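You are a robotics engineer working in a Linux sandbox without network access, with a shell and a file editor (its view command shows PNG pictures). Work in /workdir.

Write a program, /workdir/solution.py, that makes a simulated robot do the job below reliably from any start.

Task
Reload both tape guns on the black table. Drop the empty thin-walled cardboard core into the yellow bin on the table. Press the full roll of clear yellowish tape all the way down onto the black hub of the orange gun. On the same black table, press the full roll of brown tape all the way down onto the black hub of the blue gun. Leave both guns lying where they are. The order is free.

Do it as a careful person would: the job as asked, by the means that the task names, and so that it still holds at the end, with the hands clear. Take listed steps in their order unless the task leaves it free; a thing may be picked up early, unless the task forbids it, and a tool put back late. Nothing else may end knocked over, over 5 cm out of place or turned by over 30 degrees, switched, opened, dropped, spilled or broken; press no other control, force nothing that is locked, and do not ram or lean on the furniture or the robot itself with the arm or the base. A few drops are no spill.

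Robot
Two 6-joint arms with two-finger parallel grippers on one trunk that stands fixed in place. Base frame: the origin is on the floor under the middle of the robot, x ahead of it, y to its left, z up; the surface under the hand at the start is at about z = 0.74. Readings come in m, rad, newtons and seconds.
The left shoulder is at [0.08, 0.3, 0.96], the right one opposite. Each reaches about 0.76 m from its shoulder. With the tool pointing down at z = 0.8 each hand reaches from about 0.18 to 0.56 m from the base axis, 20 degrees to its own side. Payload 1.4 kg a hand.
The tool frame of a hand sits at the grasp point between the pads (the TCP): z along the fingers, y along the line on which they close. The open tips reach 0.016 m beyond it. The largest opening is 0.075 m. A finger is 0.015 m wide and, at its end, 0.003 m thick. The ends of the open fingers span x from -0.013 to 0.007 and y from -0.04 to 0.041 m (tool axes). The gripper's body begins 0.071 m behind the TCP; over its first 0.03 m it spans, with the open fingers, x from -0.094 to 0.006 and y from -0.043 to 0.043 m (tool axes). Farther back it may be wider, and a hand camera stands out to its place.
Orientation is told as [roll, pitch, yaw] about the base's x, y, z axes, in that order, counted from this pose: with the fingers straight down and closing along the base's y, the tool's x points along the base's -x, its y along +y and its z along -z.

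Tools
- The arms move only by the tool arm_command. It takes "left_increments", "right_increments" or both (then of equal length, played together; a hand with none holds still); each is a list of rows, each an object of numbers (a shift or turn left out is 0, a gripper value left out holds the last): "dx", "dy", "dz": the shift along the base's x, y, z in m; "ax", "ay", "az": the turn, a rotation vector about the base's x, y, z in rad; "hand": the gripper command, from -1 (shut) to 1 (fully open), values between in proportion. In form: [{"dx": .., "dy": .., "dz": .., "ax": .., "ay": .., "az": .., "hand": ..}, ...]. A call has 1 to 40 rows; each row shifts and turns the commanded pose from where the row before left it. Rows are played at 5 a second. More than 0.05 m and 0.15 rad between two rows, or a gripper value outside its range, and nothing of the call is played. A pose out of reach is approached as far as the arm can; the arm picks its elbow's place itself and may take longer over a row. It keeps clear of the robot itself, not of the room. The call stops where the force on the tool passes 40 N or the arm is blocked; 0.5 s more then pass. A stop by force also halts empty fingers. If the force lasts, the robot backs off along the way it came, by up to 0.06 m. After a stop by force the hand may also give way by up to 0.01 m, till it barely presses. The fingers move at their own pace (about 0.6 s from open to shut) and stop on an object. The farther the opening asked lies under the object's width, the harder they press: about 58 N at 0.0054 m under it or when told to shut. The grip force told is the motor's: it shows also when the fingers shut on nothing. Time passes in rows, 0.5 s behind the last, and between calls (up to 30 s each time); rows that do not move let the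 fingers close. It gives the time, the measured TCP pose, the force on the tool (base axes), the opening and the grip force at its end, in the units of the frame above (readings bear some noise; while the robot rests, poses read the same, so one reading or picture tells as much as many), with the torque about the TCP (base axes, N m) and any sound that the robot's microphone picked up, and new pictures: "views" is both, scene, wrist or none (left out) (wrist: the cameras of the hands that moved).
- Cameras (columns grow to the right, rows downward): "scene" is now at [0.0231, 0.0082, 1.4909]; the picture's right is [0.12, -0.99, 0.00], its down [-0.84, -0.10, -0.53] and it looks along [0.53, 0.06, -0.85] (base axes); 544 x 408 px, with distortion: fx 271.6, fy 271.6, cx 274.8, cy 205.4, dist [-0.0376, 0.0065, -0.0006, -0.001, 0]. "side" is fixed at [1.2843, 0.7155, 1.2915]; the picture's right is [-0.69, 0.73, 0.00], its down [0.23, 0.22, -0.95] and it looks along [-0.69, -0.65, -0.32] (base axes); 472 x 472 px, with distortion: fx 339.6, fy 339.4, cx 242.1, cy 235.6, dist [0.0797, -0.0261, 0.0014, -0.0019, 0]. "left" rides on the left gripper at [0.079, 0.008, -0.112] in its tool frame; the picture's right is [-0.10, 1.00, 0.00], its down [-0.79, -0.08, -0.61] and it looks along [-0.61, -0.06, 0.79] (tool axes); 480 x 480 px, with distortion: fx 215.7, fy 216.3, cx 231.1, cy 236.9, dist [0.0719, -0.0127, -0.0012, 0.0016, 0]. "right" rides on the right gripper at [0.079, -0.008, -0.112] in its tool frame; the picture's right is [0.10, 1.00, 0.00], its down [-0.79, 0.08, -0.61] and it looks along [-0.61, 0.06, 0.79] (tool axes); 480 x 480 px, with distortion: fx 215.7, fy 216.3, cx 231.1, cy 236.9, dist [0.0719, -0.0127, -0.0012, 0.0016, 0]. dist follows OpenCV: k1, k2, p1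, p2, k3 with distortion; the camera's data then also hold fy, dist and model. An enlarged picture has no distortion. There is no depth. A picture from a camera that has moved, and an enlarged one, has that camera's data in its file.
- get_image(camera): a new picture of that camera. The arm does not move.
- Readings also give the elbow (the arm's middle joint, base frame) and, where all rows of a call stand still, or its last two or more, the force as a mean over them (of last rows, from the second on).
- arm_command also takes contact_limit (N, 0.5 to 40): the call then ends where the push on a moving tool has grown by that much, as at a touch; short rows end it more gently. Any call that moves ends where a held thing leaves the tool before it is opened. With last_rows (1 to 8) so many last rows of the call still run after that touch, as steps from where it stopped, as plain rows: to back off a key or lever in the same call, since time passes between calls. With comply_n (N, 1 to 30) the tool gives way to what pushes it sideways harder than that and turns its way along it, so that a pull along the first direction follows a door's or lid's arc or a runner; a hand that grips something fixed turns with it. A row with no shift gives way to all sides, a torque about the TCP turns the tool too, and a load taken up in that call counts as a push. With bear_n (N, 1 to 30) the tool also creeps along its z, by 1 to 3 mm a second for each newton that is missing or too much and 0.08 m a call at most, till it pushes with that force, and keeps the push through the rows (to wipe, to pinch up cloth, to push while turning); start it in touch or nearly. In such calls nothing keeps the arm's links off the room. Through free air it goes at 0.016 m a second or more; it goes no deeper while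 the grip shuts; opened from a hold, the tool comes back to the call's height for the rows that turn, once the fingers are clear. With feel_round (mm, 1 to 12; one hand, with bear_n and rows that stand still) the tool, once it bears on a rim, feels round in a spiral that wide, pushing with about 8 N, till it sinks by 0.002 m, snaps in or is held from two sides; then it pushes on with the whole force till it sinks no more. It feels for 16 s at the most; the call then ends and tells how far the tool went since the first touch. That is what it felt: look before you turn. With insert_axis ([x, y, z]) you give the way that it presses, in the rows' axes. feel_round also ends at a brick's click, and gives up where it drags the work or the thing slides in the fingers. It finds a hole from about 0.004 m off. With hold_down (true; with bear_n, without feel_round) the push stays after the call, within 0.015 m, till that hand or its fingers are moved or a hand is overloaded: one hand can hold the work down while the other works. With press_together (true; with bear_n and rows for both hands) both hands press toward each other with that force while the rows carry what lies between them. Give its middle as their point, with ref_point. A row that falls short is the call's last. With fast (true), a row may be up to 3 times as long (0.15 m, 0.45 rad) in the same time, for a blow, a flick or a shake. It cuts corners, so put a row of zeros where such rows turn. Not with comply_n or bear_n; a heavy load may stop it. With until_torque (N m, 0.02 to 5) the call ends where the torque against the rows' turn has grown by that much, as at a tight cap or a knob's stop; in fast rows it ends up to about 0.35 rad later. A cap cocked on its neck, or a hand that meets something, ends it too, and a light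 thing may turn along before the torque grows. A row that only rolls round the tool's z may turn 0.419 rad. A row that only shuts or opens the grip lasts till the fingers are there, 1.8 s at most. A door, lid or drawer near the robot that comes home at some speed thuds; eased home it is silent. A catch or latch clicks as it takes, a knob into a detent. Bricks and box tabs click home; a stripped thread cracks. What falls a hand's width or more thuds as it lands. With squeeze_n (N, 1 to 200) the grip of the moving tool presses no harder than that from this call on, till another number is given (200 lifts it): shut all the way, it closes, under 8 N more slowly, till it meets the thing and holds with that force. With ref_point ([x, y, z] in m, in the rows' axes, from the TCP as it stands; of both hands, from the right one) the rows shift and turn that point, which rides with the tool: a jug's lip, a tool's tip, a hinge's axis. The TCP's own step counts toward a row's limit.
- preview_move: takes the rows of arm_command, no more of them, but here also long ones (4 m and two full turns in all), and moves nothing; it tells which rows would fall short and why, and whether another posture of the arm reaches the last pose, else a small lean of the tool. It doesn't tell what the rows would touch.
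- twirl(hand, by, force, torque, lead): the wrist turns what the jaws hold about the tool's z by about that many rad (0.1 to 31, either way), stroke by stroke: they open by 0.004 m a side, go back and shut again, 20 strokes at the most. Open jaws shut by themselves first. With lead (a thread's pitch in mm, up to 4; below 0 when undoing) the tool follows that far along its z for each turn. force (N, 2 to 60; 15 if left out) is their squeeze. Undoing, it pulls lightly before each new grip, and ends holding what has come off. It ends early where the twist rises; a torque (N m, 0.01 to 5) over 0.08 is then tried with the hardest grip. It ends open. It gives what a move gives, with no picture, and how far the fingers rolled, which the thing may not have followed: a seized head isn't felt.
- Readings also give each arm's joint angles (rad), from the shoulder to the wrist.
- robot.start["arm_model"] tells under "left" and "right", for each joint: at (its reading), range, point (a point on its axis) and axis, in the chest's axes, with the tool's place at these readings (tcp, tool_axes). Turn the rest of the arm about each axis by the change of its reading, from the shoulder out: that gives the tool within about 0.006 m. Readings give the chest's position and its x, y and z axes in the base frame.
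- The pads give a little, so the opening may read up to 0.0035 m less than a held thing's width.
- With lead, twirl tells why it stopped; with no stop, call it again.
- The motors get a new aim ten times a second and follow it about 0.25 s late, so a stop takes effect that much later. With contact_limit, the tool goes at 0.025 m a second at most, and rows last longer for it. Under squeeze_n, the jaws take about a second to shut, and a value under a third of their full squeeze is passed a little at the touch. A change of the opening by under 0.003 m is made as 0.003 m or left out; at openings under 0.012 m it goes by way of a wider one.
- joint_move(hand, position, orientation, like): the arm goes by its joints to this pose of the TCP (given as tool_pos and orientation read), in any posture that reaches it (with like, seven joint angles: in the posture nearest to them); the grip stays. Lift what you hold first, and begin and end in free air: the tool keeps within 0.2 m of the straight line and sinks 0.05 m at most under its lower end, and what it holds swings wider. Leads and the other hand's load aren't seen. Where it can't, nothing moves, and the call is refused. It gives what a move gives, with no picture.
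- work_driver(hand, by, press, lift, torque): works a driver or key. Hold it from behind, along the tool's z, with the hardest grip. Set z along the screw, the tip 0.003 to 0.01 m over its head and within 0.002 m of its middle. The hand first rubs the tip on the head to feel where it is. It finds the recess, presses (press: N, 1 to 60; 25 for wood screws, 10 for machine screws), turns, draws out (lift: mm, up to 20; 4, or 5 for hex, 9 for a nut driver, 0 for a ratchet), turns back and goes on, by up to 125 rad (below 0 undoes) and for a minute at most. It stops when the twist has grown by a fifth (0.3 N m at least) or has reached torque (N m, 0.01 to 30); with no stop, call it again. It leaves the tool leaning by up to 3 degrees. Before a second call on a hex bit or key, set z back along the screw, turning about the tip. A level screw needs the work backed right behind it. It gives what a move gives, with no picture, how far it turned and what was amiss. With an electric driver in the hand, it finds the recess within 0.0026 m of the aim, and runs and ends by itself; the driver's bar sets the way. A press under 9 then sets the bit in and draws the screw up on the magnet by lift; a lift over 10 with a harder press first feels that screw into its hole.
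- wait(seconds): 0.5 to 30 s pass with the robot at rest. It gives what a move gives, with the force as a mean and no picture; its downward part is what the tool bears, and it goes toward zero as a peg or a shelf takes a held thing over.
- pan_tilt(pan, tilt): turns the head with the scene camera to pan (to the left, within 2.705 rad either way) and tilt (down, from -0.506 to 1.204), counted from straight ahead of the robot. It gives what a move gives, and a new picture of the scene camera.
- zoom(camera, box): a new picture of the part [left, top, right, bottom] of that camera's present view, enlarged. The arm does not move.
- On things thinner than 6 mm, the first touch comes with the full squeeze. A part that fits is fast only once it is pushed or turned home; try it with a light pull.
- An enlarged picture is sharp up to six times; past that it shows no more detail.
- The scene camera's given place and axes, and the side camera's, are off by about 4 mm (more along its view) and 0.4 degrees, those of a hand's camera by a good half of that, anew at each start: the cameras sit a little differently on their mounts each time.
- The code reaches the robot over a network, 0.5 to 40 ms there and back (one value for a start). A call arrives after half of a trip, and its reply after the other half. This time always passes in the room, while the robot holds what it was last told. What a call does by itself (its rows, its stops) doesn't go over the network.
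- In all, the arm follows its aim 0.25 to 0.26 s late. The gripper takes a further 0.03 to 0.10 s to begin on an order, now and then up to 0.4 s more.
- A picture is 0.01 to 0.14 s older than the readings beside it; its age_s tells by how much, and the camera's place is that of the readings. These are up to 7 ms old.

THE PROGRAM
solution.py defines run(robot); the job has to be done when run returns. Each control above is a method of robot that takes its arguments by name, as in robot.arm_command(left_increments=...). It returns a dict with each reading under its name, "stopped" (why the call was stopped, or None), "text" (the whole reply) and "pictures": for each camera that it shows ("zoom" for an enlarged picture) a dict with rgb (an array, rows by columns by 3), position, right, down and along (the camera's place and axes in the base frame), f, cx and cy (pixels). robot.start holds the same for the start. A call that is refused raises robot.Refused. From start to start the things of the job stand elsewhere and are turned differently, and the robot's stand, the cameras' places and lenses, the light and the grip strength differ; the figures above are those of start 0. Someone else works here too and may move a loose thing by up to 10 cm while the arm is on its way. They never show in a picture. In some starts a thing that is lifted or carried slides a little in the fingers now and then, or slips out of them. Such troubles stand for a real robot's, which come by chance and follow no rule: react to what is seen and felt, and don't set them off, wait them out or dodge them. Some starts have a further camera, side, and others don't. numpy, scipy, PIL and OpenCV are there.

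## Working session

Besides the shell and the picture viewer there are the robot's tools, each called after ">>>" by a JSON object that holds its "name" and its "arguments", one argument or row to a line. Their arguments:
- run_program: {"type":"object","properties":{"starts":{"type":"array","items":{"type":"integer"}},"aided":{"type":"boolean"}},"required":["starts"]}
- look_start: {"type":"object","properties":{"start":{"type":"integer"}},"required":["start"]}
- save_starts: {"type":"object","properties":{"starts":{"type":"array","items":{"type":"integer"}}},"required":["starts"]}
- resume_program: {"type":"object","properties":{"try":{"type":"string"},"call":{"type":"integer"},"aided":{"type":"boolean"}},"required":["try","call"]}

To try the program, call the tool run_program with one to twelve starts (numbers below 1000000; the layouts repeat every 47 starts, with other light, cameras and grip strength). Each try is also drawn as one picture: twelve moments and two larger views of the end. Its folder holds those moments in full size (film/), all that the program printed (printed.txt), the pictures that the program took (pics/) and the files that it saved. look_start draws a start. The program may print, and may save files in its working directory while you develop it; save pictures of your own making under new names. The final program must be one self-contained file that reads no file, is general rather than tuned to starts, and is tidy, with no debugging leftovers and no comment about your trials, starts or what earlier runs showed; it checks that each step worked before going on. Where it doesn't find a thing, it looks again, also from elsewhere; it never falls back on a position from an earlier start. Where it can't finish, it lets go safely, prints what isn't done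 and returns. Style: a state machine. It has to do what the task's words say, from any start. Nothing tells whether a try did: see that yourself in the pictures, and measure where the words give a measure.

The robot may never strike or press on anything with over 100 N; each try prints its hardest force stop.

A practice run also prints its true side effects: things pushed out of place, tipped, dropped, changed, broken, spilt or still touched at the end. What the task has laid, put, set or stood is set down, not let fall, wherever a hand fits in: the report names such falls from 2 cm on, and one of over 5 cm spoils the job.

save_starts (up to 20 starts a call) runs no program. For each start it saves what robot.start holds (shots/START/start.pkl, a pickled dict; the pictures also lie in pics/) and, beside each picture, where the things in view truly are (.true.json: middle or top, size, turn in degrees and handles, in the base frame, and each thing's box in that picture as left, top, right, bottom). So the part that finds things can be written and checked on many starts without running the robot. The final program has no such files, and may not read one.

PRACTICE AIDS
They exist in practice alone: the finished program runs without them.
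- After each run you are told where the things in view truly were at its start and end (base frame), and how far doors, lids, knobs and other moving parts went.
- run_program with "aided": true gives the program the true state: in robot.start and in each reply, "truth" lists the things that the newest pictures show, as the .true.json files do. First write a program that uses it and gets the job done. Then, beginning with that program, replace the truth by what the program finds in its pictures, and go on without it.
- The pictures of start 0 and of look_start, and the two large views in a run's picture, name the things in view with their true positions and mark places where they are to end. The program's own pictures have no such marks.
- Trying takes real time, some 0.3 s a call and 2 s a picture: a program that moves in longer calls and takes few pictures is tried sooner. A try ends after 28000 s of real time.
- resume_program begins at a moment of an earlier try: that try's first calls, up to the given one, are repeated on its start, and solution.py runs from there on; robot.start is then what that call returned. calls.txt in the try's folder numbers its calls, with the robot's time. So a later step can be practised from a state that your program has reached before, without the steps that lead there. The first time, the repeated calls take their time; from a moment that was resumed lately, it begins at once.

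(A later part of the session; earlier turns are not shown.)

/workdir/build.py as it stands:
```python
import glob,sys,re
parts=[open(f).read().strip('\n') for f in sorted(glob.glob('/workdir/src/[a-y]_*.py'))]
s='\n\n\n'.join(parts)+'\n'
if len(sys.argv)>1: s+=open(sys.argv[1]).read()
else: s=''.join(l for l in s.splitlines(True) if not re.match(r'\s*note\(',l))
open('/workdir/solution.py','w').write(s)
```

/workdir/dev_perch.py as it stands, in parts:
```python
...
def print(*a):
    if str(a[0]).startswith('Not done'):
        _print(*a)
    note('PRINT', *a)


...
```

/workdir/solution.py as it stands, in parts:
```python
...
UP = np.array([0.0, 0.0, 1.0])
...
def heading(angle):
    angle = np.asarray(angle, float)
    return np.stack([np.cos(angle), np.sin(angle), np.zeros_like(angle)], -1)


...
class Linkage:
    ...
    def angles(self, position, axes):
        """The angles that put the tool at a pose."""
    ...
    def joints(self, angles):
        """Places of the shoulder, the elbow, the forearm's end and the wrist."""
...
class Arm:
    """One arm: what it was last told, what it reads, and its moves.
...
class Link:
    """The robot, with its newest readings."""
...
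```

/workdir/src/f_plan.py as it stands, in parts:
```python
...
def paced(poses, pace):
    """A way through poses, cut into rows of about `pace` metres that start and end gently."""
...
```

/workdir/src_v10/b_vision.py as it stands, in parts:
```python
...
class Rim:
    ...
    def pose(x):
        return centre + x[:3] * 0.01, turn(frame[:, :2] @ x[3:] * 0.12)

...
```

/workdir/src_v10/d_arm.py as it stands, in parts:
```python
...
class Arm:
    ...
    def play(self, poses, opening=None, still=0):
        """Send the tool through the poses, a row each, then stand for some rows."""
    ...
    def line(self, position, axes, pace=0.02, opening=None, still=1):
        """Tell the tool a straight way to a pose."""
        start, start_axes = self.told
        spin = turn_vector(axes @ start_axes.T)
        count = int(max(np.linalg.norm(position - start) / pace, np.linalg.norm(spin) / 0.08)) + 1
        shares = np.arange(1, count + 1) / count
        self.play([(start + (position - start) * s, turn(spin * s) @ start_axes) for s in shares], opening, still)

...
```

```bash
cd /workdir; cat > /tmp/t6.py <<'E'
import pickle,glob,sys,re,os
sys.path.insert(0,'/workdir'); os.chdir('/workdir')
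from solution import *
np.set_printoptions(suppress=True,precision=2,linewidth=200)
class R: pass
r=R(); r.start=pickle.load(open('shots/0/start.pkl','rb')); Lk=Link(r); arms={n:Arm(Lk,n) for n in ('left','right')}
def torques(h,rep):
    a=arms[h]; Lk.reply=rep; p,Q=a.pose; an=a.linkage.angles(p,Q); J=a.linkage.joints(an)
    ax=np.cross(UP,heading(an[0])); F=np.array(rep[h+'_wrist_force']); T=np.array(rep[h+'_wrist_torque'])
    return np.array([(np.cross(p-J[i],F)+T)@ax for i in range(3)]),an
if __name__=='__main__':
    L=pickle.load(open('runs/046_start16/log.pkl','rb'))
    for n,(name,k,rep) in enumerate(L,1):
        if name=='arm_command' and 19<=n<=42:
            t,an=torques('right',rep); print(n,t,an[1:4],[rep['right_joint angles'][i] for i in (1,3,4)],'STOP' if rep['stopped'] else '')
    print()
    for f in sorted(glob.glob('runs/0*/log.pkl')):
        s=int(f.split('start')[1].split('/')[0])
        try: L=pickle.load(open(f,'rb'))
        except Exception: continue
        best=None; mx=0
        for name,k,rep in L:
            if name=='arm_command':
                h='left' if 'left_increments' in k else 'right'
                e=rep[h+'_joint angles'][3]; t,_=torques(h,rep)
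                if abs(t[1])>mx: mx=abs(t[1]); at=(h[0],e)
                if best is None or e<best[0]: best=(e,h[0],round(t[1],1))
        if best and (best[0]<0.72 or mx>2.5): print(f[5:-8],'layout',s%47,'min elbow',best,'max elbow torque %.1f'%mx,at)
E
python3 /tmp/t6.py
```

```text
19 [0.97 1.34 0.5 ] [-0.22  2.52  0.26] [-0.216, 2.759, 0.017] 
20 [0.85 1.   0.29] [-0.27  2.48  0.32] [-0.269, 2.726, 0.073] 
21 [0.42 0.52 0.06] [-0.36  2.41  0.49] [-0.365, 2.649, 0.248] 
23 [1.86 2.43 1.83] [0.91 0.54 0.68] [0.906, 0.777, 0.436] 
28 [ 1.65  0.39 -0.41] [0.97 0.41 0.8 ] [0.977, 0.646, 0.56] STOP
29 [-1.21 -2.68 -2.67] [0.99 0.42 0.82] [0.986, 0.663, 0.581] STOP
30 [6.48 7.95 6.29] [0.98 0.44 0.84] [0.983, 0.681, 0.595] 
31 [ 0.47 -0.74 -1.17] [1.   0.45 0.86] [1.002, 0.688, 0.621] STOP
32 [4.94 5.84 4.57] [1.   0.42 0.89] [1.002, 0.667, 0.644] 
33 [-0.09 -1.17 -1.43] [1.01 0.44 0.93] [1.012, 0.679, 0.689] STOP
34 [3.33 3.78 2.9 ] [1.   0.42 0.95] [0.998, 0.665, 0.703] 
35 [2.89 2.29 1.25] [1.02 0.44 0.99] [1.023, 0.682, 0.754] STOP
36 [-1.26 -2.31 -2.26] [1.03 0.41 1.04] [1.025, 0.665, 0.789] STOP
37 [6.13 7.85 6.5 ] [1.   0.43 1.04] [0.993, 0.681, 0.799] 
38 [-1.16 -3.06 -3.27] [1.01 0.44 1.05] [1.009, 0.684, 0.81] STOP
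39 [4.82 6.07 4.98] [0.99 0.43 1.07] [0.99, 0.67, 0.833] 
40 [ 0.81  0.03 -0.48] [1.02 0.43 1.11] [1.023, 0.674, 0.871] STOP
41 [-1.27 -3.19 -3.45] [1.02 0.43 1.15] [1.019, 0.675, 0.904] STOP
42 [4.45 6.09 5.29] [0.99 0.42 1.17] [0.984, 0.667, 0.923] 

006_start0 layout 0 min elbow (1.127, 'r', np.float64(3.2)) max elbow torque 4.7 ('r', 1.169)
007_start0 layout 0 min elbow (1.189, 'r', np.float64(-1.9)) max elbow torque 4.1 ('r', 1.559)
010_start0 layout 0 min elbow (0.834, 'r', np.float64(1.0)) max elbow torque 4.3 ('l', 1.635)
011_start1 layout 1 min elbow (0.232, 'l', np.float64(0.5)) max elbow torque 4.2 ('r', 1.531)
011_start2 layout 2 min elbow (0.283, 'r', np.float64(0.1)) max elbow torque 2.0 ('r', 2.4)
011_start3 layout 3 min elbow (0.71, 'r', np.float64(-0.2)) max elbow torque 4.2 ('l', 1.546)
011_start4 layout 4 min elbow (0.721, 'l', np.float64(-1.7)) max elbow torque 4.2 ('l', 1.267)
011_start5 layout 5 min elbow (0.48, 'r', np.float64(-1.2)) max elbow torque 4.2 ('r', 1.686)
011_start6 layout 6 min elbow (0.492, 'r', np.float64(2.2)) max elbow torque 2.2 ('r', 0.492)
011_start7 layout 7 min elbow (0.726, 'r', np.float64(1.6)) max elbow torque 3.9 ('l', 1.471)
011_start8 layout 8 min elbow (0.555, 'r', np.float64(-0.5)) max elbow torque 4.0 ('r', 1.353)
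012_start1 layout 1 min elbow (0.712, 'r', np.float64(1.5)) max elbow torque 4.5 ('l', 1.225)
012_start11 layout 11 min elbow (0.894, 'l', np.float64(-2.2)) max elbow torque 4.5 ('r', 1.108)
012_start14 layout 14 min elbow (0.986, 'r', np.float64(0.9)) max elbow torque 3.8 ('r', 1.162)
012_start2 layout 2 min elbow (0.923, 'r', np.float64(0.7)) max elbow torque 4.8 ('l', 1.475)
012_start4 layout 4 min elbow (0.855, 'l', np.float64(-2.3)) max elbow torque 4.7 ('l', 1.253)
012_start6 layout 6 min elbow (0.742, 'r', np.float64(3.5)) max elbow torque 4.7 ('l', 1.185)
013_start1 layout 1 min elbow (0.677, 'r', np.float64(0.6)) max elbow torque 4.4 ('r', 1.515)
013_start11 layout 11 min elbow (0.649, 'r', np.float64(3.0)) max elbow torque 3.3 ('r', 1.857)
013_start14 layout 14 min elbow (0.52, 'r', np.float64(2.9)) max elbow torque 3.8 ('r', 1.871)
013_start4 layout 4 min elbow (0.84, 'l', np.float64(-0.1)) max elbow torque 4.5 ('l', 1.237)
013_start5 layout 5 min elbow (0.695, 'r', np.float64(2.3)) max elbow torque 4.3 ('l', 1.492)
014_start10 layout 10 min elbow (0.82, 'r', np.float64(0.0)) max elbow torque 4.9 ('r', 1.375)
014_start12 layout 12 min elbow (0.712, 'l', np.float64(3.0)) max elbow torque 4.4 ('l', 1.3)
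014_start13 layout 13 min elbow (0.41, 'r', np.float64(2.1)) max elbow torque 4.4 ('r', 1.234)
014_start14 layout 14 min elbow (0.745, 'r', np.float64(-1.0)) max elbow torque 3.9 ('r', 1.068)
014_start15 layout 15 min elbow (0.737, 'r', np.float64(-2.3)) max elbow torque 4.0 ('l', 1.401)
014_start16 layout 16 min elbow (0.878, 'r', np.float64(2.9)) max elbow torque 3.2 ('l', 1.412)
014_start17 layout 17 min elbow (0.881, 'r', np.float64(-0.8)) max elbow torque 2.6 ('r', 1.724)
014_start18 layout 18 min elbow (0.855, 'r', np.float64(-1.4)) max elbow torque 3.5 ('l', 1.234)
014_start4 layout 4 min elbow (0.789, 'r', np.float64(-1.1)) max elbow torque 4.3 ('l', 1.281)
014_start9 layout 9 min elbow (1.002, 'r', np.float64(1.2)) max elbow torque 3.8 ('l', 1.503)
015_start19 layout 19 min elbow (0.752, 'r', np.float64(1.2)) max elbow torque 3.6 ('l', 1.562)
015_start20 layout 20 min elbow (1.091, 'r', np.float64(0.8)) max elbow torque 4.3 ('l', 1.511)
015_start21 layout 21 min elbow (0.586, 'r', np.float64(2.0)) max elbow torque 3.0 ('l', 1.794)
015_start22 layout 22 min elbow (0.478, 'r', np.float64(0.6)) max elbow torque 3.4 ('l', 1.625)
015_start23 layout 23 min elbow (0.728, 'r', np.float64(-0.6)) max elbow torque 3.9 ('l', 1.646)
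015_start24 layout 24 min elbow (0.625, 'r', np.float64(0.9)) max elbow torque 5.9 ('r', 1.297)
015_start25 layout 25 min elbow (0.766, 'r', np.float64(0.7)) max elbow torque 4.4 ('r', 1.559)
015_start26 layout 26 min elbow (0.63, 'r', np.float64(1.7)) max elbow torque 3.3 ('r', 1.836)
015_start27 layout 27 min elbow (0.675, 'r', np.float64(0.3)) max elbow torque 3.9 ('l', 1.349)
015_start28 layout 28 min elbow (0.771, 'l', np.float64(3.2)) max elbow torque 3.9 ('l', 1.236)
015_start29 layout 29 min elbow (0.913, 'r', np.float64(1.0)) max elbow torque 3.7 ('l', 1.583)
015_start30 layout 30 min elbow (0.632, 'r', np.float64(2.8)) max elbow torque 3.2 ('l', 1.583)
016_start31 layout 31 min elbow (0.846, 'r', np.float64(0.4)) max elbow torque 4.0 ('r', 1.309)
016_start32 layout 32 min elbow (0.764, 'r', np.float64(1.8)) max elbow torque 4.7 ('l', 1.155)
016_start33 layout 33 min elbow (0.867, 'r', np.float64(3.4)) max elbow torque 4.2 ('l', 1.326)
016_start34 layout 34 min elbow (0.709, 'r', np.float64(1.8)) max elbow torque 5.2 ('l', 1.0)
016_start35 layout 35 min elbow (0.677, 'r', np.float64(-1.2)) max elbow torque 4.5 ('r', 1.227)
016_start36 layout 36 min elbow (0.686, 'l', np.float64(3.1)) max elbow torque 4.1 ('l', 1.272)
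016_start37 layout 37 min elbow (0.822, 'r', np.float64(1.1)) max elbow torque 4.3 ('l', 1.67)
016_start38 layout 38 min elbow (0.771, 'r', np.float64(-0.8)) max elbow torque 4.1 ('l', 1.758)
017_start39 layout 39 min elbow (0.703, 'r', np.float64(0.3)) max elbow torque 3.8 ('l', 1.426)
017_start40 layout 40 min elbow (0.695, 'r', np.float64(1.6)) max elbow torque 4.1 ('l', 1.627)
017_start41 layout 41 min elbow (0.668, 'r', np.float64(-0.1)) max elbow torque 4.4 ('r', 0.806)
017_start42 layout 42 min elbow (0.738, 'r', np.float64(1.9)) max elbow torque 3.3 ('l', 1.375)
017_start43 layout 43 min elbow (0.737, 'r', np.float64(1.3)) max elbow torque 3.7 ('l', 1.604)
017_start44 layout 44 min elbow (0.836, 'r', np.float64(-2.4)) max elbow torque 4.6 ('l', 1.237)
017_start45 layout 45 min elbow (0.62, 'r', np.float64(-2.4)) max elbow torque 4.3 ('l', 1.318)
017_start46 layout 46 min elbow (0.782, 'l', np.float64(-0.8)) max elbow torque 3.4 ('l', 1.302)
018_start1 layout 1 min elbow (0.634, 'l', np.float64(-1.1)) max elbow torque 2.3 ('l', 2.365)
018_start12 layout 12 min elbow (0.52, 'l', np.float64(-1.0)) max elbow torque 3.3 ('l', 0.796)
018_start5 layout 5 min elbow (1.059, 'l', np.float64(-0.9)) max elbow torque 2.8 ('l', 2.103)
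018_start6 layout 6 min elbow (0.67, 'l', np.float64(2.2)) max elbow torque 2.5 ('r', 1.237)
018_start9 layout 9 min elbow (0.564, 'l', np.float64(-0.0)) max elbow torque 2.2 ('r', 1.724)
024_start268778 layout 32 min elbow (0.897, 'l', np.float64(3.1)) max elbow torque 4.0 ('l', 1.459)
024_start306764 layout 42 min elbow (0.799, 'r', np.float64(3.4)) max elbow torque 5.4 ('l', 1.363)
024_start321009 layout 46 min elbow (0.813, 'l', np.float64(3.0)) max elbow torque 5.1 ('l', 0.897)
024_start9129 layout 11 min elbow (0.492, 'r', np.float64(0.4)) max elbow torque 4.7 ('r', 0.674)
025_start0 layout 0 min elbow (0.901, 'r', np.float64(-0.1)) max elbow torque 3.3 ('l', 1.761)
025_start1001 layout 14 min elbow (0.644, 'r', np.float64(0.1)) max elbow torque 4.3 ('r', 1.229)
025_start105 layout 11 min elbow (0.84, 'r', np.float64(-2.4)) max elbow torque 5.6 ('r', 0.845)
025_start108 layout 14 min elbow (0.721, 'r', np.float64(1.1)) max elbow torque 4.1 ('r', 1.21)
025_start58 layout 11 min elbow (0.714, 'r', np.float64(1.2)) max elbow torque 4.3 ('r', 1.0)
025_start6 layout 6 min elbow (0.757, 'r', np.float64(0.9)) max elbow torque 3.9 ('l', 1.218)
025_start61 layout 14 min elbow (0.716, 'r', np.float64(0.5)) max elbow torque 4.0 ('r', 1.281)
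025_start9129 layout 11 min elbow (0.67, 'r', np.float64(3.0)) max elbow torque 4.2 ('r', 1.161)
026_start105 layout 11 min elbow (0.394, 'r', np.float64(-1.4)) max elbow torque 4.5 ('r', 0.874)
026_start108 layout 14 min elbow (0.527, 'r', np.float64(1.7)) max elbow torque 4.2 ('r', 1.253)
026_start13 layout 13 min elbow (0.478, 'r', np.float64(0.9)) max elbow torque 3.2 ('r', 0.991)
026_start2 layout 2 min elbow (0.756, 'r', np.float64(0.9)) max elbow torque 4.7 ('l', 1.237)
026_start3 layout 3 min elbow (0.855, 'r', np.float64(-0.5)) max elbow torque 5.4 ('l', 1.419)
026_start6 layout 6 min elbow (0.621, 'l', np.float64(2.0)) max elbow torque 4.8 ('l', 1.281)
027_start0 layout 0 min elbow (0.728, 'r', np.float64(1.4)) max elbow torque 2.8 ('r', 1.082)
027_start13 layout 13 min elbow (0.695, 'r', np.float64(1.0)) max elbow torque 4.3 ('r', 1.072)
027_start21 layout 21 min elbow (0.953, 'r', np.float64(-0.2)) max elbow torque 3.7 ('l', 1.808)
027_start3 layout 3 min elbow (0.864, 'r', np.float64(1.4)) max elbow torque 3.6 ('l', 1.634)
028_start3 layout 3 min elbow (0.86, 'r', np.float64(1.0)) max elbow torque 2.7 ('l', 1.712)
029_start0 layout 0 min elbow (1.403, 'l', np.float64(0.9)) max elbow torque 3.4 ('l', 2.131)
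030_start0 layout 0 min elbow (1.257, 'l', np.float64(0.3)) max elbow torque 4.2 ('l', 1.63)
031_start108 layout 14 min elbow (0.497, 'r', np.float64(-1.7)) max elbow torque 4.2 ('r', 0.524)
031_start13 layout 13 min elbow (0.578, 'r', np.float64(0.8)) max elbow torque 5.1 ('l', 1.29)
031_start2 layout 2 min elbow (0.785, 'r', np.float64(1.4)) max elbow torque 3.8 ('l', 1.468)
031_start6 layout 6 min elbow (0.71, 'r', np.float64(1.2)) max elbow torque 5.7 ('l', 1.243)
032_start13 layout 13 min elbow (0.646, 'r', np.float64(1.8)) max elbow torque 5.5 ('l', 1.621)
032_start2 layout 2 min elbow (0.75, 'r', np.float64(0.1)) max elbow torque 3.3 ('r', 1.634)
032_start20 layout 20 min elbow (1.107, 'r', np.float64(1.0)) max elbow torque 3.7 ('l', 1.662)
032_start33 layout 33 min elbow (0.583, 'l', np.float64(1.5)) max elbow torque 3.8 ('l', 1.019)
032_start41 layout 41 min elbow (0.681, 'r', np.float64(0.1)) max elbow torque 3.6 ('r', 1.147)
032_start6 layout 6 min elbow (0.717, 'r', np.float64(0.9)) max elbow torque 3.1 ('r', 1.593)
033_start2 layout 2 min elbow (0.632, 'r', np.float64(0.8)) max elbow torque 3.3 ('l', 1.283)
033_start20 layout 20 min elbow (0.901, 'r', np.float64(1.9)) max elbow torque 3.9 ('l', 1.637)
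033_start33 layout 33 min elbow (0.545, 'l', np.float64(-1.3)) max elbow torque 4.6 ('l', 1.318)
033_start41 layout 41 min elbow (0.885, 'r', np.float64(2.0)) max elbow torque 3.9 ('l', 1.546)
034_start2 layout 2 min elbow (0.695, 'r', np.float64(1.0)) max elbow torque 3.8 ('r', 1.698)
034_start29 layout 29 min elbow (0.824, 'r', np.float64(0.7)) max elbow torque 4.2 ('r', 1.724)
034_start49 layout 2 min elbow (0.552, 'r', np.float64(0.1)) max elbow torque 5.4 ('r', 1.281)
034_start7 layout 7 min elbow (0.787, 'r', np.float64(2.0)) max elbow torque 3.7 ('l', 1.421)
036_start477123 layout 26 min elbow (0.712, 'r', np.float64(1.4)) max elbow torque 3.5 ('r', 1.829)
041_start11 layout 11 min elbow (0.559, 'r', np.float64(1.1)) max elbow torque 4.5 ('r', 1.035)
041_start14 layout 14 min elbow (0.719, 'r', np.float64(-0.9)) max elbow torque 4.2 ('r', 1.127)
041_start35 layout 35 min elbow (0.731, 'r', np.float64(1.6)) max elbow torque 3.8 ('l', 1.719)
041_start41 layout 41 min elbow (0.609, 'r', np.float64(0.7)) max elbow torque 4.9 ('r', 1.122)
041_start45 layout 45 min elbow (0.534, 'l', np.float64(2.6)) max elbow torque 4.1 ('l', 1.312)
041_start477123 layout 26 min elbow (0.71, 'r', np.float64(4.1)) max elbow torque 4.1 ('r', 0.71)
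045_start581218 layout 16 min elbow (1.052, 'r', np.float64(1.2)) max elbow torque 4.7 ('l', 1.482)
046_start16 layout 16 min elbow (0.646, 'r', np.float64(0.4)) max elbow torque 11.3 ('r', 0.702)
046_start19 layout 19 min elbow (0.567, 'r', np.float64(0.5)) max elbow torque 4.3 ('r', 1.794)
046_start22 layout 22 min elbow (0.534, 'r', np.float64(-0.7)) max elbow torque 4.2 ('l', 1.627)
046_start23 layout 23 min elbow (0.719, 'r', np.float64(1.7)) max elbow torque 3.8 ('l', 1.689)
046_start24 layout 24 min elbow (0.773, 'r', np.float64(1.1)) max elbow torque 4.3 ('l', 1.466)
046_start41 layout 41 min elbow (0.833, 'r', np.float64(1.2)) max elbow torque 4.0 ('l', 1.538)
046_start581218 layout 16 min elbow (0.642, 'r', np.float64(-2.6)) max elbow torque 10.7 ('r', 0.681)
046_start9 layout 9 min elbow (0.819, 'r', np.float64(0.9)) max elbow torque 4.2 ('l', 1.499)
```

```bash
cd /workdir; python3 - <<'E'
import pickle
for s in (0,16,23):
    m=pickle.load(open(f'shots/{s}/start.pkl','rb'))['arm_model']['right']
    print(s,m['range'],m['at'])
E
cat > dev_elbow.py <<'E'


def note(*a):
    pass


def run(robot):
    np.set_printoptions(suppress=True, precision=2, linewidth=200)
    link = Link(robot)
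    out = open('log.txt', 'w')
    for name in ('right', 'left'):
        arm = Arm(link, name)
        L = arm.linkage
        a0 = L.angles(*arm.pose)
        def at(elbow):
            a = np.array([0.0, 1.05 - 0.62 * elbow, elbow, 0, 0, 0])
            a[3] = np.pi - 1.0 - a[1] - a[2]
            return a
        path = L.pose(a0 + np.linspace(0, 1, 20)[:, None] * (at(1.0) - a0))
        arm.play(paced(list(zip(*path)), 0.03), still=2)
        try:
            for e in (0.9, 0.8, 0.7, 0.6, 0.5, 0.45, 0.4, 0.35, 0.3, 0.26, 0.4, 0.6, 0.9):
                p, Q = L.pose(at(e))
                arm.line(p, Q, pace=0.005, still=2)
                r = link.reply
                print(name, e, L.angles(*arm.pose)[1:4] - at(e)[1:4], np.array(r[name + '_joint angles'])[[1, 3, 4]], (arm.pose[0] - p) * 1000, p, r[name + '_wrist_force'], r[name + '_wrist_torque'], file=out, flush=True)
        except Setback as s:
            print(name, e, s, link.reply[name + '_joint angles'], file=out, flush=True)
E
python3 build.py dev_elbow.py
```

```text
0 [[-2.58309, 3.01942], [-1.53589, 2.05949], [0.0, 0.0], [0.03491, 3.05433], [-1.53589, 1.53589], [0.03491, 3.10669], [-2.05949, 2.05949]] [0.00489, 0.46757, 0.0, 1.62752, 1.04283, 1.5769, -0.00436]
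16 [[-2.58309, 3.01942], [-1.53589, 2.05949], [0.0, 0.0], [0.03491, 3.05433], [-1.53589, 1.53589], [0.03491, 3.10669], [-2.05949, 2.05949]] [-0.00663, 0.45763, 0.0, 1.62979, 1.04022, 1.56329, -0.00593]
23 [[-2.58309, 3.01942], [-1.53589, 2.05949], [0.0, 0.0], [0.03491, 3.05433], [-1.53589, 1.53589], [0.03491, 3.10669], [-2.05949, 2.05949]] [-0.00471, 0.4674, 0.0, 1.62839, 1.04231, 1.57603, -0.00506]
```

>>> {"name": "run_program", "arguments": {
  "starts": [16,63,23,22],
  "aided": true
}}

```text
start 16: the program crashed; ended at 15 s after 9 calls; force stops 1, the hardest at 40 N; side effects: none; picture: runs/048_start16/film.png
truly, at the start (base frame, m): empty tape core middle [0.252, -0.164, 0.776], turned -144.0 degrees; parts bin middle [0.736, -0.426, 0.802], turned -71.0 degrees; clear tape roll middle [0.45, -0.379, 0.776], turned -90.0 degrees; orange tape gun hub top [0.447, -0.178, 0.746], turned -90.0 degrees; brown tape stock roll middle [0.449, 0.332, 0.776], turned -148.0 degrees; blue tape gun hub top [0.51, 0.07, 0.747], turned -90.0 degrees; orange gun wiper middle [0.446, -0.296, 0.782], turned to 0.0 degrees (shut -20.0, open 50.0); orange gun brake knob middle [0.447, -0.178, 0.823], turned to 0.0 degrees (shut 0.0, open 180.0); orange gun roller middle [0.511, -0.276, 0.782], turned to -0.0 degrees (shut 0.0, open 360.0); orange gun hub middle [0.447, -0.179, 0.777], turned to -0.0 degrees (shut 0.0, open 360.0); orange gun tape guide middle [0.538, -0.258, 0.786], turned to -0.2 degrees (shut 0.0, open 38.0); orange gun hub spring middle [0.465, -0.147, 0.778], slid to -0.0 (shut 0.0, open 0.004); orange tape gun middle [0.537, -0.216, 0.782], turned -90.0 degrees; blue gun hub spring middle [0.528, 0.101, 0.778], slid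 to -0.0 (shut 0.0, open 0.004); blue gun brake knob middle [0.51, 0.07, 0.823], turned to 0.0 degrees (shut 0.0, open 180.0); blue gun hub middle [0.51, 0.07, 0.777], turned to -0.1 degrees (shut 0.0, open 360.0)
truly, at the end (base frame, m): empty tape core middle [0.252, -0.164, 0.776], turned -144.0 degrees; parts bin middle [0.736, -0.426, 0.802], turned -71.0 degrees; clear tape roll middle [0.45, -0.379, 0.776], turned -90.0 degrees; orange tape gun hub top [0.447, -0.178, 0.746], turned -90.0 degrees; brown tape stock roll middle [0.449, 0.332, 0.776], turned -148.0 degrees; blue tape gun hub top [0.51, 0.07, 0.747], turned -90.0 degrees; orange gun tape guide middle [0.538, -0.258, 0.786], turned to -0.2 degrees (shut 0.0, open 38.0); blue gun hub spring middle [0.528, 0.101, 0.778], slid to -0.0 (shut 0.0, open 0.004); blue gun brake knob middle [0.51, 0.07, 0.823], turned to 0.0 degrees (shut 0.0, open 180.0); orange gun roller middle [0.511, -0.276, 0.782], turned to -0.0 degrees (shut 0.0, open 360.0); orange tape gun middle [0.537, -0.216, 0.782], turned -90.0 degrees; blue gun hub middle [0.51, 0.07, 0.777], turned to -0.1 degrees (shut 0.0, open 360.0); orange gun brake knob middle [0.447, -0.178, 0.823], turned to 0.0 degrees (shut 0.0, open 180.0); orange gun wiper middle [0.446, -0.296, 0.782], turned to 0.0 degrees (shut -20.0, open 50.0); orange gun hub middle [0.447, -0.179, 0.777], turned to -0.0 degrees (shut 0.0, open 360.0); orange gun hub spring middle [0.465, -0.147, 0.778], slid to -0.0 (shut 0.0, open 0.004)
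truly, parts that move: orange gun wiper turns from -20 (shut) to 50 (open) degrees: 0 at the start, 0 to 0 on the way, 0 at the end; orange gun brake knob turns from 0 (shut) to 180 (open) degrees: 0 at the start, 0 to 0 on the way, 0 at the end; orange gun roller turns from 0 (shut) to 360 (open) degrees: -0 at the start, -0 to -0 on the way, -0 at the end; orange gun hub turns from 0 (shut) to 360 (open) degrees: -0 at the start, -0 to -0 on the way, -0 at the end; orange gun tape guide turns from 0 (shut) to 38 (open) degrees: -0.2 at the start, -0.2 to -0.2 on the way, -0.2 at the end; orange gun hub spring slides from 0 (shut) to 4 (open) mm: -0 at the start, -0 to -0 on the way, -0 at the end; blue gun hub spring slides from 0 (shut) to 4 (open) mm: -0 at the start, -0 to -0 on the way, -0 at the end; blue gun brake knob turns from 0 (shut) to 180 (open) degrees: 0 at the start, 0 to 0 on the way, 0 at the end
Traceback (most recent call last):
  File "solution.py", line 1670, in run
    arm = Arm(link, name)
  File "solution.py", line 669, in __init__
    self.linkage = Linkage(link.reply["arm_model"][name], np.array(link.reply["chest position"]))
                           ~~~~~~~~~~^^^^^^^^^^^^^
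KeyError: 'arm_model'

start 63: the program crashed; ended at 16 s after 10 calls; force stops 1, the hardest at 40 N; side effects: none; picture: runs/048_start63/film.png
truly, at the start (base frame, m): empty tape core middle [0.252, -0.164, 0.776], turned -144.0 degrees; parts bin middle [0.736, -0.426, 0.802], turned -71.0 degrees; clear tape roll middle [0.45, -0.379, 0.776], turned -90.0 degrees; orange tape gun hub top [0.447, -0.178, 0.746], turned -90.0 degrees; brown tape stock roll middle [0.449, 0.332, 0.776], turned -148.0 degrees; blue tape gun hub top [0.51, 0.07, 0.747], turned -90.0 degrees; orange gun wiper middle [0.446, -0.296, 0.782], turned to 0.0 degrees (shut -20.0, open 50.0); orange gun brake knob middle [0.447, -0.178, 0.823], turned to 0.0 degrees (shut 0.0, open 180.0); orange gun roller middle [0.511, -0.276, 0.782], turned to -0.0 degrees (shut 0.0, open 360.0); orange gun hub middle [0.447, -0.179, 0.777], turned to -0.0 degrees (shut 0.0, open 360.0); orange gun tape guide middle [0.538, -0.258, 0.786], turned to -0.2 degrees (shut 0.0, open 38.0); orange gun hub spring middle [0.465, -0.147, 0.778], slid to -0.0 (shut 0.0, open 0.004); orange tape gun middle [0.537, -0.216, 0.782], turned -90.0 degrees; blue gun hub spring middle [0.528, 0.101, 0.778], slid to -0.0 (shut 0.0, open 0.004); blue gun brake knob middle [0.51, 0.07, 0.823], turned to 0.0 degrees (shut 0.0, open 180.0); blue gun hub middle [0.51, 0.07, 0.777], turned to -0.1 degrees (shut 0.0, open 360.0)
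truly, at the end (base frame, m): empty tape core middle [0.252, -0.164, 0.776], turned -144.0 degrees; parts bin middle [0.736, -0.426, 0.802], turned -71.0 degrees; clear tape roll middle [0.45, -0.379, 0.776], turned -90.0 degrees; orange tape gun hub top [0.447, -0.178, 0.746], turned -90.0 degrees; brown tape stock roll middle [0.449, 0.332, 0.776], turned -148.0 degrees; blue tape gun hub top [0.51, 0.07, 0.747], turned -90.0 degrees; orange gun tape guide middle [0.538, -0.258, 0.786], turned to -0.2 degrees (shut 0.0, open 38.0); orange gun roller middle [0.511, -0.276, 0.782], turned to -0.0 degrees (shut 0.0, open 360.0); blue gun hub spring middle [0.528, 0.101, 0.778], slid to -0.0 (shut 0.0, open 0.004); orange tape gun middle [0.537, -0.216, 0.782], turned -90.0 degrees; blue gun brake knob middle [0.51, 0.07, 0.823], turned to 0.0 degrees (shut 0.0, open 180.0); blue gun hub middle [0.51, 0.07, 0.777], turned to -0.1 degrees (shut 0.0, open 360.0); orange gun wiper middle [0.446, -0.296, 0.782], turned to 0.0 degrees (shut -20.0, open 50.0); orange gun brake knob middle [0.447, -0.178, 0.823], turned to 0.0 degrees (shut 0.0, open 180.0); orange gun hub middle [0.447, -0.179, 0.777], turned to -0.0 degrees (shut 0.0, open 360.0); orange gun hub spring middle [0.465, -0.147, 0.778], slid to -0.0 (shut 0.0, open 0.004)
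truly, parts that move: orange gun wiper turns from -20 (shut) to 50 (open) degrees: 0 at the start, 0 to 0 on the way, 0 at the end; orange gun brake knob turns from 0 (shut) to 180 (open) degrees: 0 at the start, 0 to 0 on the way, 0 at the end; orange gun roller turns from 0 (shut) to 360 (open) degrees: -0 at the start, -0 to -0 on the way, -0 at the end; orange gun hub turns from 0 (shut) to 360 (open) degrees: -0 at the start, -0 to -0 on the way, -0 at the end; orange gun tape guide turns from 0 (shut) to 38 (open) degrees: -0.2 at the start, -0.2 to -0.2 on the way, -0.2 at the end; orange gun hub spring slides from 0 (shut) to 4 (open) mm: -0 at the start, -0 to -0 on the way, -0 at the end; blue gun hub spring slides from 0 (shut) to 4 (open) mm: -0 at the start, -0 to -0 on the way, -0 at the end; blue gun brake knob turns from 0 (shut) to 180 (open) degrees: 0 at the start, 0 to 0 on the way, 0 at the end
Traceback (most recent call last):
  File "solution.py", line 1670, in run
    arm = Arm(link, name)
  File "solution.py", line 669, in __init__
    self.linkage = Linkage(link.reply["arm_model"][name], np.array(link.reply["chest position"]))
                           ~~~~~~~~~~^^^^^^^^^^^^^
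KeyError: 'arm_model'

start 23: the program crashed; ended at 22 s after 14 calls; force stops 0; side effects: none; picture: runs/048_start23/film.png
truly, at the start (base frame, m): empty tape core middle [0.279, -0.322, 0.776], turned -94.0 degrees; parts bin middle [0.835, -0.262, 0.802], turned 98.0 degrees; clear tape roll middle [0.465, -0.37, 0.776], turned -20.0 degrees; orange tape gun hub top [0.447, -0.078, 0.746], turned -90.0 degrees; brown tape stock roll middle [0.517, 0.392, 0.776], turned 61.0 degrees; blue tape gun hub top [0.51, 0.17, 0.747], turned -90.0 degrees; eighth clear tape length middle [0.42, -0.334, 0.776], turned to 0.0 degrees (shut 0.0, open 140.0); seventh clear tape length middle [0.436, -0.32, 0.776], turned to 0.0 degrees (shut 0.0, open 140.0); clear tape end middle [0.41, -0.353, 0.776], turned to 0.0 degrees (shut 0.0, open 140.0); fourth clear tape length middle [0.497, -0.323, 0.776], turned to 0.0 degrees (shut 0.0, open 140.0); orange gun wiper middle [0.446, -0.196, 0.782], turned to 0.0 degrees (shut -20.0, open 50.0); blue gun brake knob middle [0.51, 0.17, 0.823], turned to 0.0 degrees (shut 0.0, open 180.0); blue gun hub spring middle [0.528, 0.201, 0.778], slid to -0.0 (shut 0.0, open 0.004); orange gun roller middle [0.511, -0.176, 0.782], turned to -0.0 degrees (shut 0.0, open 360.0); blue gun hub middle [0.51, 0.17, 0.777], turned to -0.1 degrees (shut 0.0, open 360.0); orange gun tape guide middle [0.538, -0.158, 0.786], turned to -0.2 degrees (shut 0.0, open 38.0)
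truly, at the end (base frame, m): empty tape core middle [0.279, -0.322, 0.776], turned -94.0 degrees; parts bin middle [0.835, -0.262, 0.802], turned 98.0 degrees; clear tape roll middle [0.465, -0.37, 0.776], turned -20.0 degrees; orange tape gun hub top [0.447, -0.078, 0.746], turned -90.0 degrees; brown tape stock roll middle [0.517, 0.392, 0.776], turned 61.0 degrees; blue tape gun hub top [0.51, 0.17, 0.747], turned -90.0 degrees; blue gun brake knob middle [0.51, 0.17, 0.823], turned to 0.0 degrees (shut 0.0, open 180.0); blue gun hub spring middle [0.528, 0.201, 0.778], slid to -0.0 (shut 0.0, open 0.004); blue gun hub middle [0.51, 0.17, 0.777], turned to -0.1 degrees (shut 0.0, open 360.0); blue tape gun middle [0.6, 0.132, 0.782], turned -90.0 degrees; blue gun wiper middle [0.509, 0.052, 0.782], turned to -0.0 degrees (shut -20.0, open 50.0); blue gun roller middle [0.574, 0.072, 0.782], turned to 1.9 degrees (shut 0.0, open 360.0); blue gun tape guide middle [0.601, 0.09, 0.786], turned to -0.2 degrees (shut 0.0, open 38.0); fourth clear tape length middle [0.497, -0.323, 0.776], turned to 0.0 degrees (shut 0.0, open 140.0); orange gun tape guide middle [0.538, -0.158, 0.786], turned to -0.2 degrees (shut 0.0, open 38.0); orange gun roller middle [0.511, -0.176, 0.782], turned to -0.0 degrees (shut 0.0, open 360.0)
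truly, parts that move: eighth clear tape length turns from 0 (shut) to 140 (open) degrees: 0 at the start, 0 to 0 on the way, 0 at the end; seventh clear tape length turns from 0 (shut) to 140 (open) degrees: 0 at the start, 0 to 0 on the way, 0 at the end; clear tape end turns from 0 (shut) to 140 (open) degrees: 0 at the start, 0 to 0 on the way, 0 at the end; fourth clear tape length turns from 0 (shut) to 140 (open) degrees: 0 at the start, 0 to 0 on the way, 0 at the end; orange gun wiper turns from -20 (shut) to 50 (open) degrees: 0 at the start, 0 to 0 on the way, 0 at the end; blue gun brake knob turns from 0 (shut) to 180 (open) degrees: 0 at the start, 0 to 0 on the way, 0 at the end; blue gun hub spring slides from 0 (shut) to 4 (open) mm: -0 at the start, -0 to -0 on the way, -0 at the end; orange gun roller turns from 0 (shut) to 360 (open) degrees: -0 at the start, -0 to -0 on the way, -0 at the end
Traceback (most recent call last):
  File "solution.py", line 1670, in run
    arm = Arm(link, name)
  File "solution.py", line 669, in __init__
    self.linkage = Linkage(link.reply["arm_model"][name], np.array(link.reply["chest position"]))
                           ~~~~~~~~~~^^^^^^^^^^^^^
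KeyError: 'arm_model'

start 22: the program crashed; ended at 22 s after 14 calls; force stops 0; side effects: none; picture: runs/048_start22/film.png
truly, at the start (base frame, m): empty tape core middle [0.256, -0.107, 0.776], turned -80.0 degrees; parts bin middle [0.823, -0.287, 0.802], turned 149.0 degrees; clear tape roll middle [0.422, -0.415, 0.776], turned -148.0 degrees; orange tape gun hub top [0.447, -0.078, 0.746], turned -90.0 degrees; brown tape stock roll middle [0.309, 0.453, 0.776], turned -159.0 degrees; blue tape gun hub top [0.51, 0.17, 0.747], turned -90.0 degrees; orange gun wiper middle [0.446, -0.196, 0.782], turned to 0.0 degrees (shut -20.0, open 50.0); blue gun brake knob middle [0.51, 0.17, 0.823], turned to 0.0 degrees (shut 0.0, open 180.0); first clear tape length middle [0.38, -0.454, 0.776], turned to -0.0 degrees (shut 0.0, open 140.0); blue gun hub spring middle [0.528, 0.201, 0.778], slid to -0.0 (shut 0.0, open 0.004); second clear tape length middle [0.397, -0.467, 0.776], turned to -0.0 degrees (shut 0.0, open 140.0); orange gun roller middle [0.511, -0.176, 0.782], turned to -0.0 degrees (shut 0.0, open 360.0); third clear tape length middle [0.418, -0.472, 0.776], turned to 0.0 degrees (shut 0.0, open 140.0); blue gun hub middle [0.51, 0.17, 0.777], turned to -0.1 degrees (shut 0.0, open 360.0); orange gun tape guide middle [0.538, -0.158, 0.786], turned to -0.2 degrees (shut 0.0, open 38.0); orange gun brake knob middle [0.447, -0.078, 0.823], turned to 0.0 degrees (shut 0.0, open 180.0)
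truly, at the end (base frame, m): empty tape core middle [0.256, -0.107, 0.776], turned -80.0 degrees; parts bin middle [0.823, -0.287, 0.802], turned 149.0 degrees; clear tape roll middle [0.422, -0.415, 0.776], turned -148.0 degrees; orange tape gun hub top [0.447, -0.078, 0.746], turned -90.0 degrees; brown tape stock roll middle [0.309, 0.453, 0.776], turned -159.0 degrees; blue tape gun hub top [0.51, 0.17, 0.747], turned -90.0 degrees; blue gun brake knob middle [0.51, 0.17, 0.823], turned to 0.0 degrees (shut 0.0, open 180.0); blue gun hub spring middle [0.528, 0.201, 0.778], slid to -0.0 (shut 0.0, open 0.004); blue gun hub middle [0.51, 0.17, 0.777], turned to -0.1 degrees (shut 0.0, open 360.0); blue tape gun middle [0.6, 0.132, 0.782], turned -90.0 degrees; blue gun wiper middle [0.509, 0.052, 0.782], turned to -0.0 degrees (shut -20.0, open 50.0); blue gun roller middle [0.574, 0.072, 0.782], turned to 1.9 degrees (shut 0.0, open 360.0); blue gun tape guide middle [0.601, 0.09, 0.786], turned to -0.2 degrees (shut 0.0, open 38.0); orange gun tape guide middle [0.538, -0.158, 0.786], turned to -0.2 degrees (shut 0.0, open 38.0); orange gun roller middle [0.511, -0.176, 0.782], turned to -0.0 degrees (shut 0.0, open 360.0); orange gun wiper middle [0.446, -0.196, 0.782], turned to 0.0 degrees (shut -20.0, open 50.0)
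truly, parts that move: orange gun wiper turns from -20 (shut) to 50 (open) degrees: 0 at the start, 0 to 0 on the way, 0 at the end; blue gun brake knob turns from 0 (shut) to 180 (open) degrees: 0 at the start, 0 to 0 on the way, 0 at the end; first clear tape length turns from 0 (shut) to 140 (open) degrees: -0 at the start, -0 to -0 on the way, -0 at the end; blue gun hub spring slides from 0 (shut) to 4 (open) mm: -0 at the start, -0 to -0 on the way, -0 at the end; second clear tape length turns from 0 (shut) to 140 (open) degrees: -0 at the start, -0 to -0 on the way, -0 at the end; orange gun roller turns from 0 (shut) to 360 (open) degrees: -0 at the start, -0 to -0 on the way, -0 at the end; third clear tape length turns from 0 (shut) to 140 (open) degrees: 0 at the start, 0 to 0 on the way, 0 at the end; blue gun hub turns from 0 (shut) to 360 (open) degrees: -0.1 at the start, -0.1 to -0.1 on the way, -0.1 at the end
Traceback (most recent call last):
  File "solution.py", line 1670, in run
    arm = Arm(link, name)
  File "solution.py", line 669, in __init__
    self.linkage = Linkage(link.reply["arm_model"][name], np.array(link.reply["chest position"]))
                           ~~~~~~~~~~^^^^^^^^^^^^^
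KeyError: 'arm_model'
```

```bash
cd /workdir; cp solution_v10.py.bak solution.py; for s in 16 63 23 22; do echo "-- $s"; cat runs/048_start$s/log.txt | cut -c1-220; done
```

```text
-- 16
right 0.9 [-0.01  0.01 -0.01] [0.48 1.16 0.5 ] [-0.99 -1.62  3.33] [ 0.63 -0.3   1.07] [-6.5, -1.2, -3.1] [-0.02, -0.11, 0.0]
right 0.8 [-0.01  0.01 -0.01] [0.54 1.05 0.54] [-0.48 -1.42  5.  ] [ 0.64 -0.3   1.07] [-7.2, -0.5, -3.7] [-0.02, -0.06, 0.04]
right 0.7 [-0.02  0.02 -0.02] [0.6  0.96 0.57] [-0.69 -1.72  4.51] [ 0.65 -0.3   1.07] [-6.8, 0.0, -3.6] [-0.03, -0.09, 0.03]
right 0.6 [-0.02  0.02 -0.02] [0.66 0.86 0.6 ] [-0.45 -1.52  4.85] [ 0.67 -0.3   1.07] [-8.6, -0.7, -3.4] [-0.06, -0.09, 0.05]
right 0.5 [-0.01  0.02 -0.02] [0.72 0.76 0.64] [-0.53 -1.52  2.68] [ 0.67 -0.3   1.07] [-9.9, -0.4, -5.1] [-0.05, -0.06, 0.02]
right 0.45 [-0.02  0.02 -0.02] [0.75 0.72 0.66] [-0.89 -1.52  4.27] [ 0.68 -0.3   1.07] [-11.4, 0.1, -4.9] [-0.03, -0.05, 0.02]
right 0.4 [-0.02  0.02 -0.02] [0.78 0.66 0.68] [-0.38 -1.52  6.08] [ 0.68 -0.3   1.07] [-10.4, -0.5, -4.6] [0.0, -0.08, 0.03]
right 0.35 the right arm stopped: stopped in row 3 (right hand): the force on the tool passed its limit at 40 N (the readings are from after the stop); the commanded pose is now the measured one [-0.005, 0.843, 0.0, 0.64
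-- 63
right 0.9 [-0.02  0.02 -0.01] [0.47 1.16 0.49] [-1.99 -1.92  3.23] [ 0.63 -0.3   1.07] [-6.6, -0.6, -4.1] [-0.03, -0.09, 0.02]
right 0.8 [-0.02  0.03 -0.02] [0.53 1.07 0.52] [-2.08 -1.62  3.8 ] [ 0.64 -0.3   1.07] [-6.6, -1.0, -3.3] [0.02, -0.07, 0.07]
right 0.7 [-0.02  0.02 -0.01] [0.6  0.95 0.57] [-1.29 -1.42  5.91] [ 0.66 -0.3   1.07] [-7.2, -0.1, -3.4] [0.01, -0.1, 0.02]
right 0.6 [-0.02  0.02 -0.02] [0.66 0.86 0.61] [-1.05 -1.62  5.05] [ 0.67 -0.3   1.07] [-3.3, 0.0, 0.2] [0.0, -0.02, 0.04]
right 0.5 [-0.02  0.03 -0.02] [0.72 0.77 0.64] [-1.13 -1.22  4.38] [ 0.68 -0.3   1.07] [-10.8, 0.6, -5.2] [-0.01, -0.09, 0.02]
right 0.45 [-0.03  0.03 -0.02] [0.74 0.72 0.66] [-2.18 -1.32  5.77] [ 0.68 -0.3   1.07] [-11.1, -1.2, -5.6] [0.01, -0.07, 0.01]
right 0.4 [-0.02  0.04 -0.02] [0.78 0.68 0.68] [-1.58 -1.12  2.68] [ 0.68 -0.3   1.07] [-10.1, -0.2, -4.8] [0.01, -0.06, 0.01]
right 0.35 [-0.03  0.04 -0.03] [0.8  0.63 0.69] [-1.51 -1.62  6.29] [ 0.69 -0.3   1.07] [-11.3, -0.9, -4.7] [0.0, -0.1, 0.01]
right 0.3 the right arm stopped: stopped in row 3 (right hand): the force on the tool passed its limit at 40 N (the readings are from after the stop); the commanded pose is now the measured one [-0.003, 0.846, 0.0, 0.644
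-- 23
right 0.9 [-0.01  0.01 -0.01] [0.49 1.15 0.5 ] [ 0.16 -1.6   2.46] [ 0.63 -0.3   1.07] [-5.5, 0.4, -3.5] [-0.02, -0.04, 0.0]
right 0.8 [-0.01  0.   -0.01] [0.55 1.04 0.54] [-0.54 -2.    4.04] [ 0.64 -0.3   1.07] [-6.4, 0.1, -2.3] [-0.08, -0.07, 0.02]
right 0.7 [-0.01  0.01 -0.01] [0.61 0.95 0.57] [-0.04 -2.1   3.36] [ 0.66 -0.3   1.07] [-7.3, 0.1, -3.3] [-0.04, -0.04, 0.01]
right 0.6 [-0.01 -0.   -0.  ] [0.67 0.84 0.62] [-0.21 -2.1   4.9 ] [ 0.67 -0.3   1.07] [-7.3, -0.2, -3.8] [-0.03, -0.08, -0.01]
right 0.5 [-0.01  0.01 -0.01] [0.73 0.75 0.65] [ 0.1  -1.8   4.14] [ 0.68 -0.3   1.07] [-7.9, 0.0, -3.4] [-0.04, -0.06, 0.0]
right 0.45 [-0.02  0.02 -0.02] [0.76 0.71 0.67] [-0.65 -1.5   4.14] [ 0.68 -0.3   1.07] [-7.9, -0.7, -3.5] [-0.05, -0.08, 0.0]
right 0.4 [-0.02  0.03 -0.02] [0.78 0.67 0.68] [-1.15 -1.6   4.54] [ 0.68 -0.3   1.07] [-8.5, 0.5, -3.1] [0.01, -0.04, 0.02]
right 0.35 [-0.02  0.03 -0.02] [0.81 0.62 0.69] [-1.08 -1.4   4.26] [ 0.69 -0.3   1.07] [-8.2, -0.1, -3.3] [-0.01, -0.08, -0.03]
right 0.3 [-0.01  0.01 -0.01] [0.85 0.56 0.72] [-0.04 -1.3   4.79] [ 0.69 -0.3   1.06] [-7.7, -1.2, -4.3] [-0.04, -0.03, 0.05]
right 0.26 [-0.02  0.02 -0.02] [0.87 0.52 0.73] [ 0.12 -1.3   4.71] [ 0.69 -0.3   1.06] [-7.0, -1.0, -2.9] [-0.04, -0.06, 0.0]
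right 0.4 [ 0.02 -0.01  0.01] [0.82 0.63 0.71] [ 0.95 -1.2  -8.46] [ 0.68 -0.3   1.07] [7.8, -1.0, 3.8] [-0.05, 0.11, -0.01]
right 0.6 [ 0.02 -0.01  0.01] [0.7  0.83 0.63] [ 1.39 -1.2  -8.7 ] [ 0.67 -0.3   1.07] [8.1, 0.0, 2.1] [-0.05, 0.05, -0.01]
right 0.9 [ 0.02 -0.01  0.01] [0.51 1.13 0.52] [ 1.36 -1.   -6.04] [ 0.63 -0.3   1.07] [7.0, 0.0, 2.4] [-0.03, 0.08, -0.01]
-- 22
right 0.9 [-0.01  0.01 -0.01] [0.48 1.15 0.51] [-1.62  0.38  3.02] [ 0.63 -0.3   1.07] [-4.8, -0.6, -2.2] [-0.03, -0.08, -0.02]
right 0.8 [-0.01  0.01 -0.01] [0.54 1.05 0.54] [-2.12 -0.32  3.3 ] [ 0.64 -0.3   1.07] [-4.1, 0.2, -0.8] [-0.02, -0.03, -0.03]
right 0.7 [-0.02  0.02 -0.01] [0.6  0.95 0.58] [-1.93 -0.22  3.82] [ 0.66 -0.3   1.07] [-6.8, -0.9, -2.7] [-0.04, -0.04, -0.03]
right 0.6 [-0.01  0.01 -0.01] [0.67 0.85 0.62] [-1.7  -0.22  3.75] [ 0.67 -0.3   1.07] [-5.9, -0.2, -3.4] [-0.01, -0.03, -0.01]
right 0.5 [-0.01  0.01 -0.  ] [0.73 0.74 0.66] [-1.58 -0.22  4.29] [ 0.68 -0.3   1.07] [-5.7, 0.2, -3.0] [-0.03, -0.04, 0.03]
right 0.45 [-0.01  0.01 -0.  ] [0.76 0.69 0.68] [-1.74 -0.12  5.08] [ 0.68 -0.3   1.07] [-4.9, 0.3, -3.1] [-0.02, 0.0, -0.02]
right 0.4 [-0.01  0.    0.  ] [0.79 0.64 0.7 ] [-1.23 -0.22  4.79] [ 0.68 -0.3   1.07] [-4.8, 0.9, -0.9] [-0.02, -0.01, -0.05]
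right 0.35 [-0.   -0.02  0.01] [0.83 0.57 0.73] [-0.86 -0.42  7.31] [ 0.69 -0.3   1.07] [0.3, 1.0, 1.0] [-0.03, 0.0, -0.03]
right 0.3 [ 0.   -0.02  0.02] [0.86 0.52 0.75] [-0.92 -0.32  6.23] [ 0.69 -0.3   1.06] [3.5, 0.1, 3.8] [-0.03, 0.08, -0.02]
right 0.26 [-0.   -0.02  0.02] [0.89 0.47 0.78] [-2.17  0.18  6.75] [ 0.69 -0.3   1.06] [4.7, -0.4, 3.4] [-0.06, 0.11, 0.01]
right 0.4 [ 0.02  0.02 -0.01] [0.82 0.65 0.69] [  1.47   0.48 -16.41] [ 0.68 -0.3   1.07] [-4.3, 0.8, -4.4] [-0.02, -0.09, 0.01]
right 0.6 [ 0.02 -0.    0.01] [0.7  0.84 0.64] [  0.2   -0.12 -11.35] [ 0.67 -0.3   1.07] [4.7, 0.9, 1.3] [-0.02, 0.03, 0.02]
right 0.9 [ 0.01 -0.01  0.01] [0.5  1.13 0.52] [ 0.58 -0.52 -5.58] [ 0.63 -0.3   1.07] [6.1, 0.2, 1.2] [-0.02, 0.07, -0.02]
```

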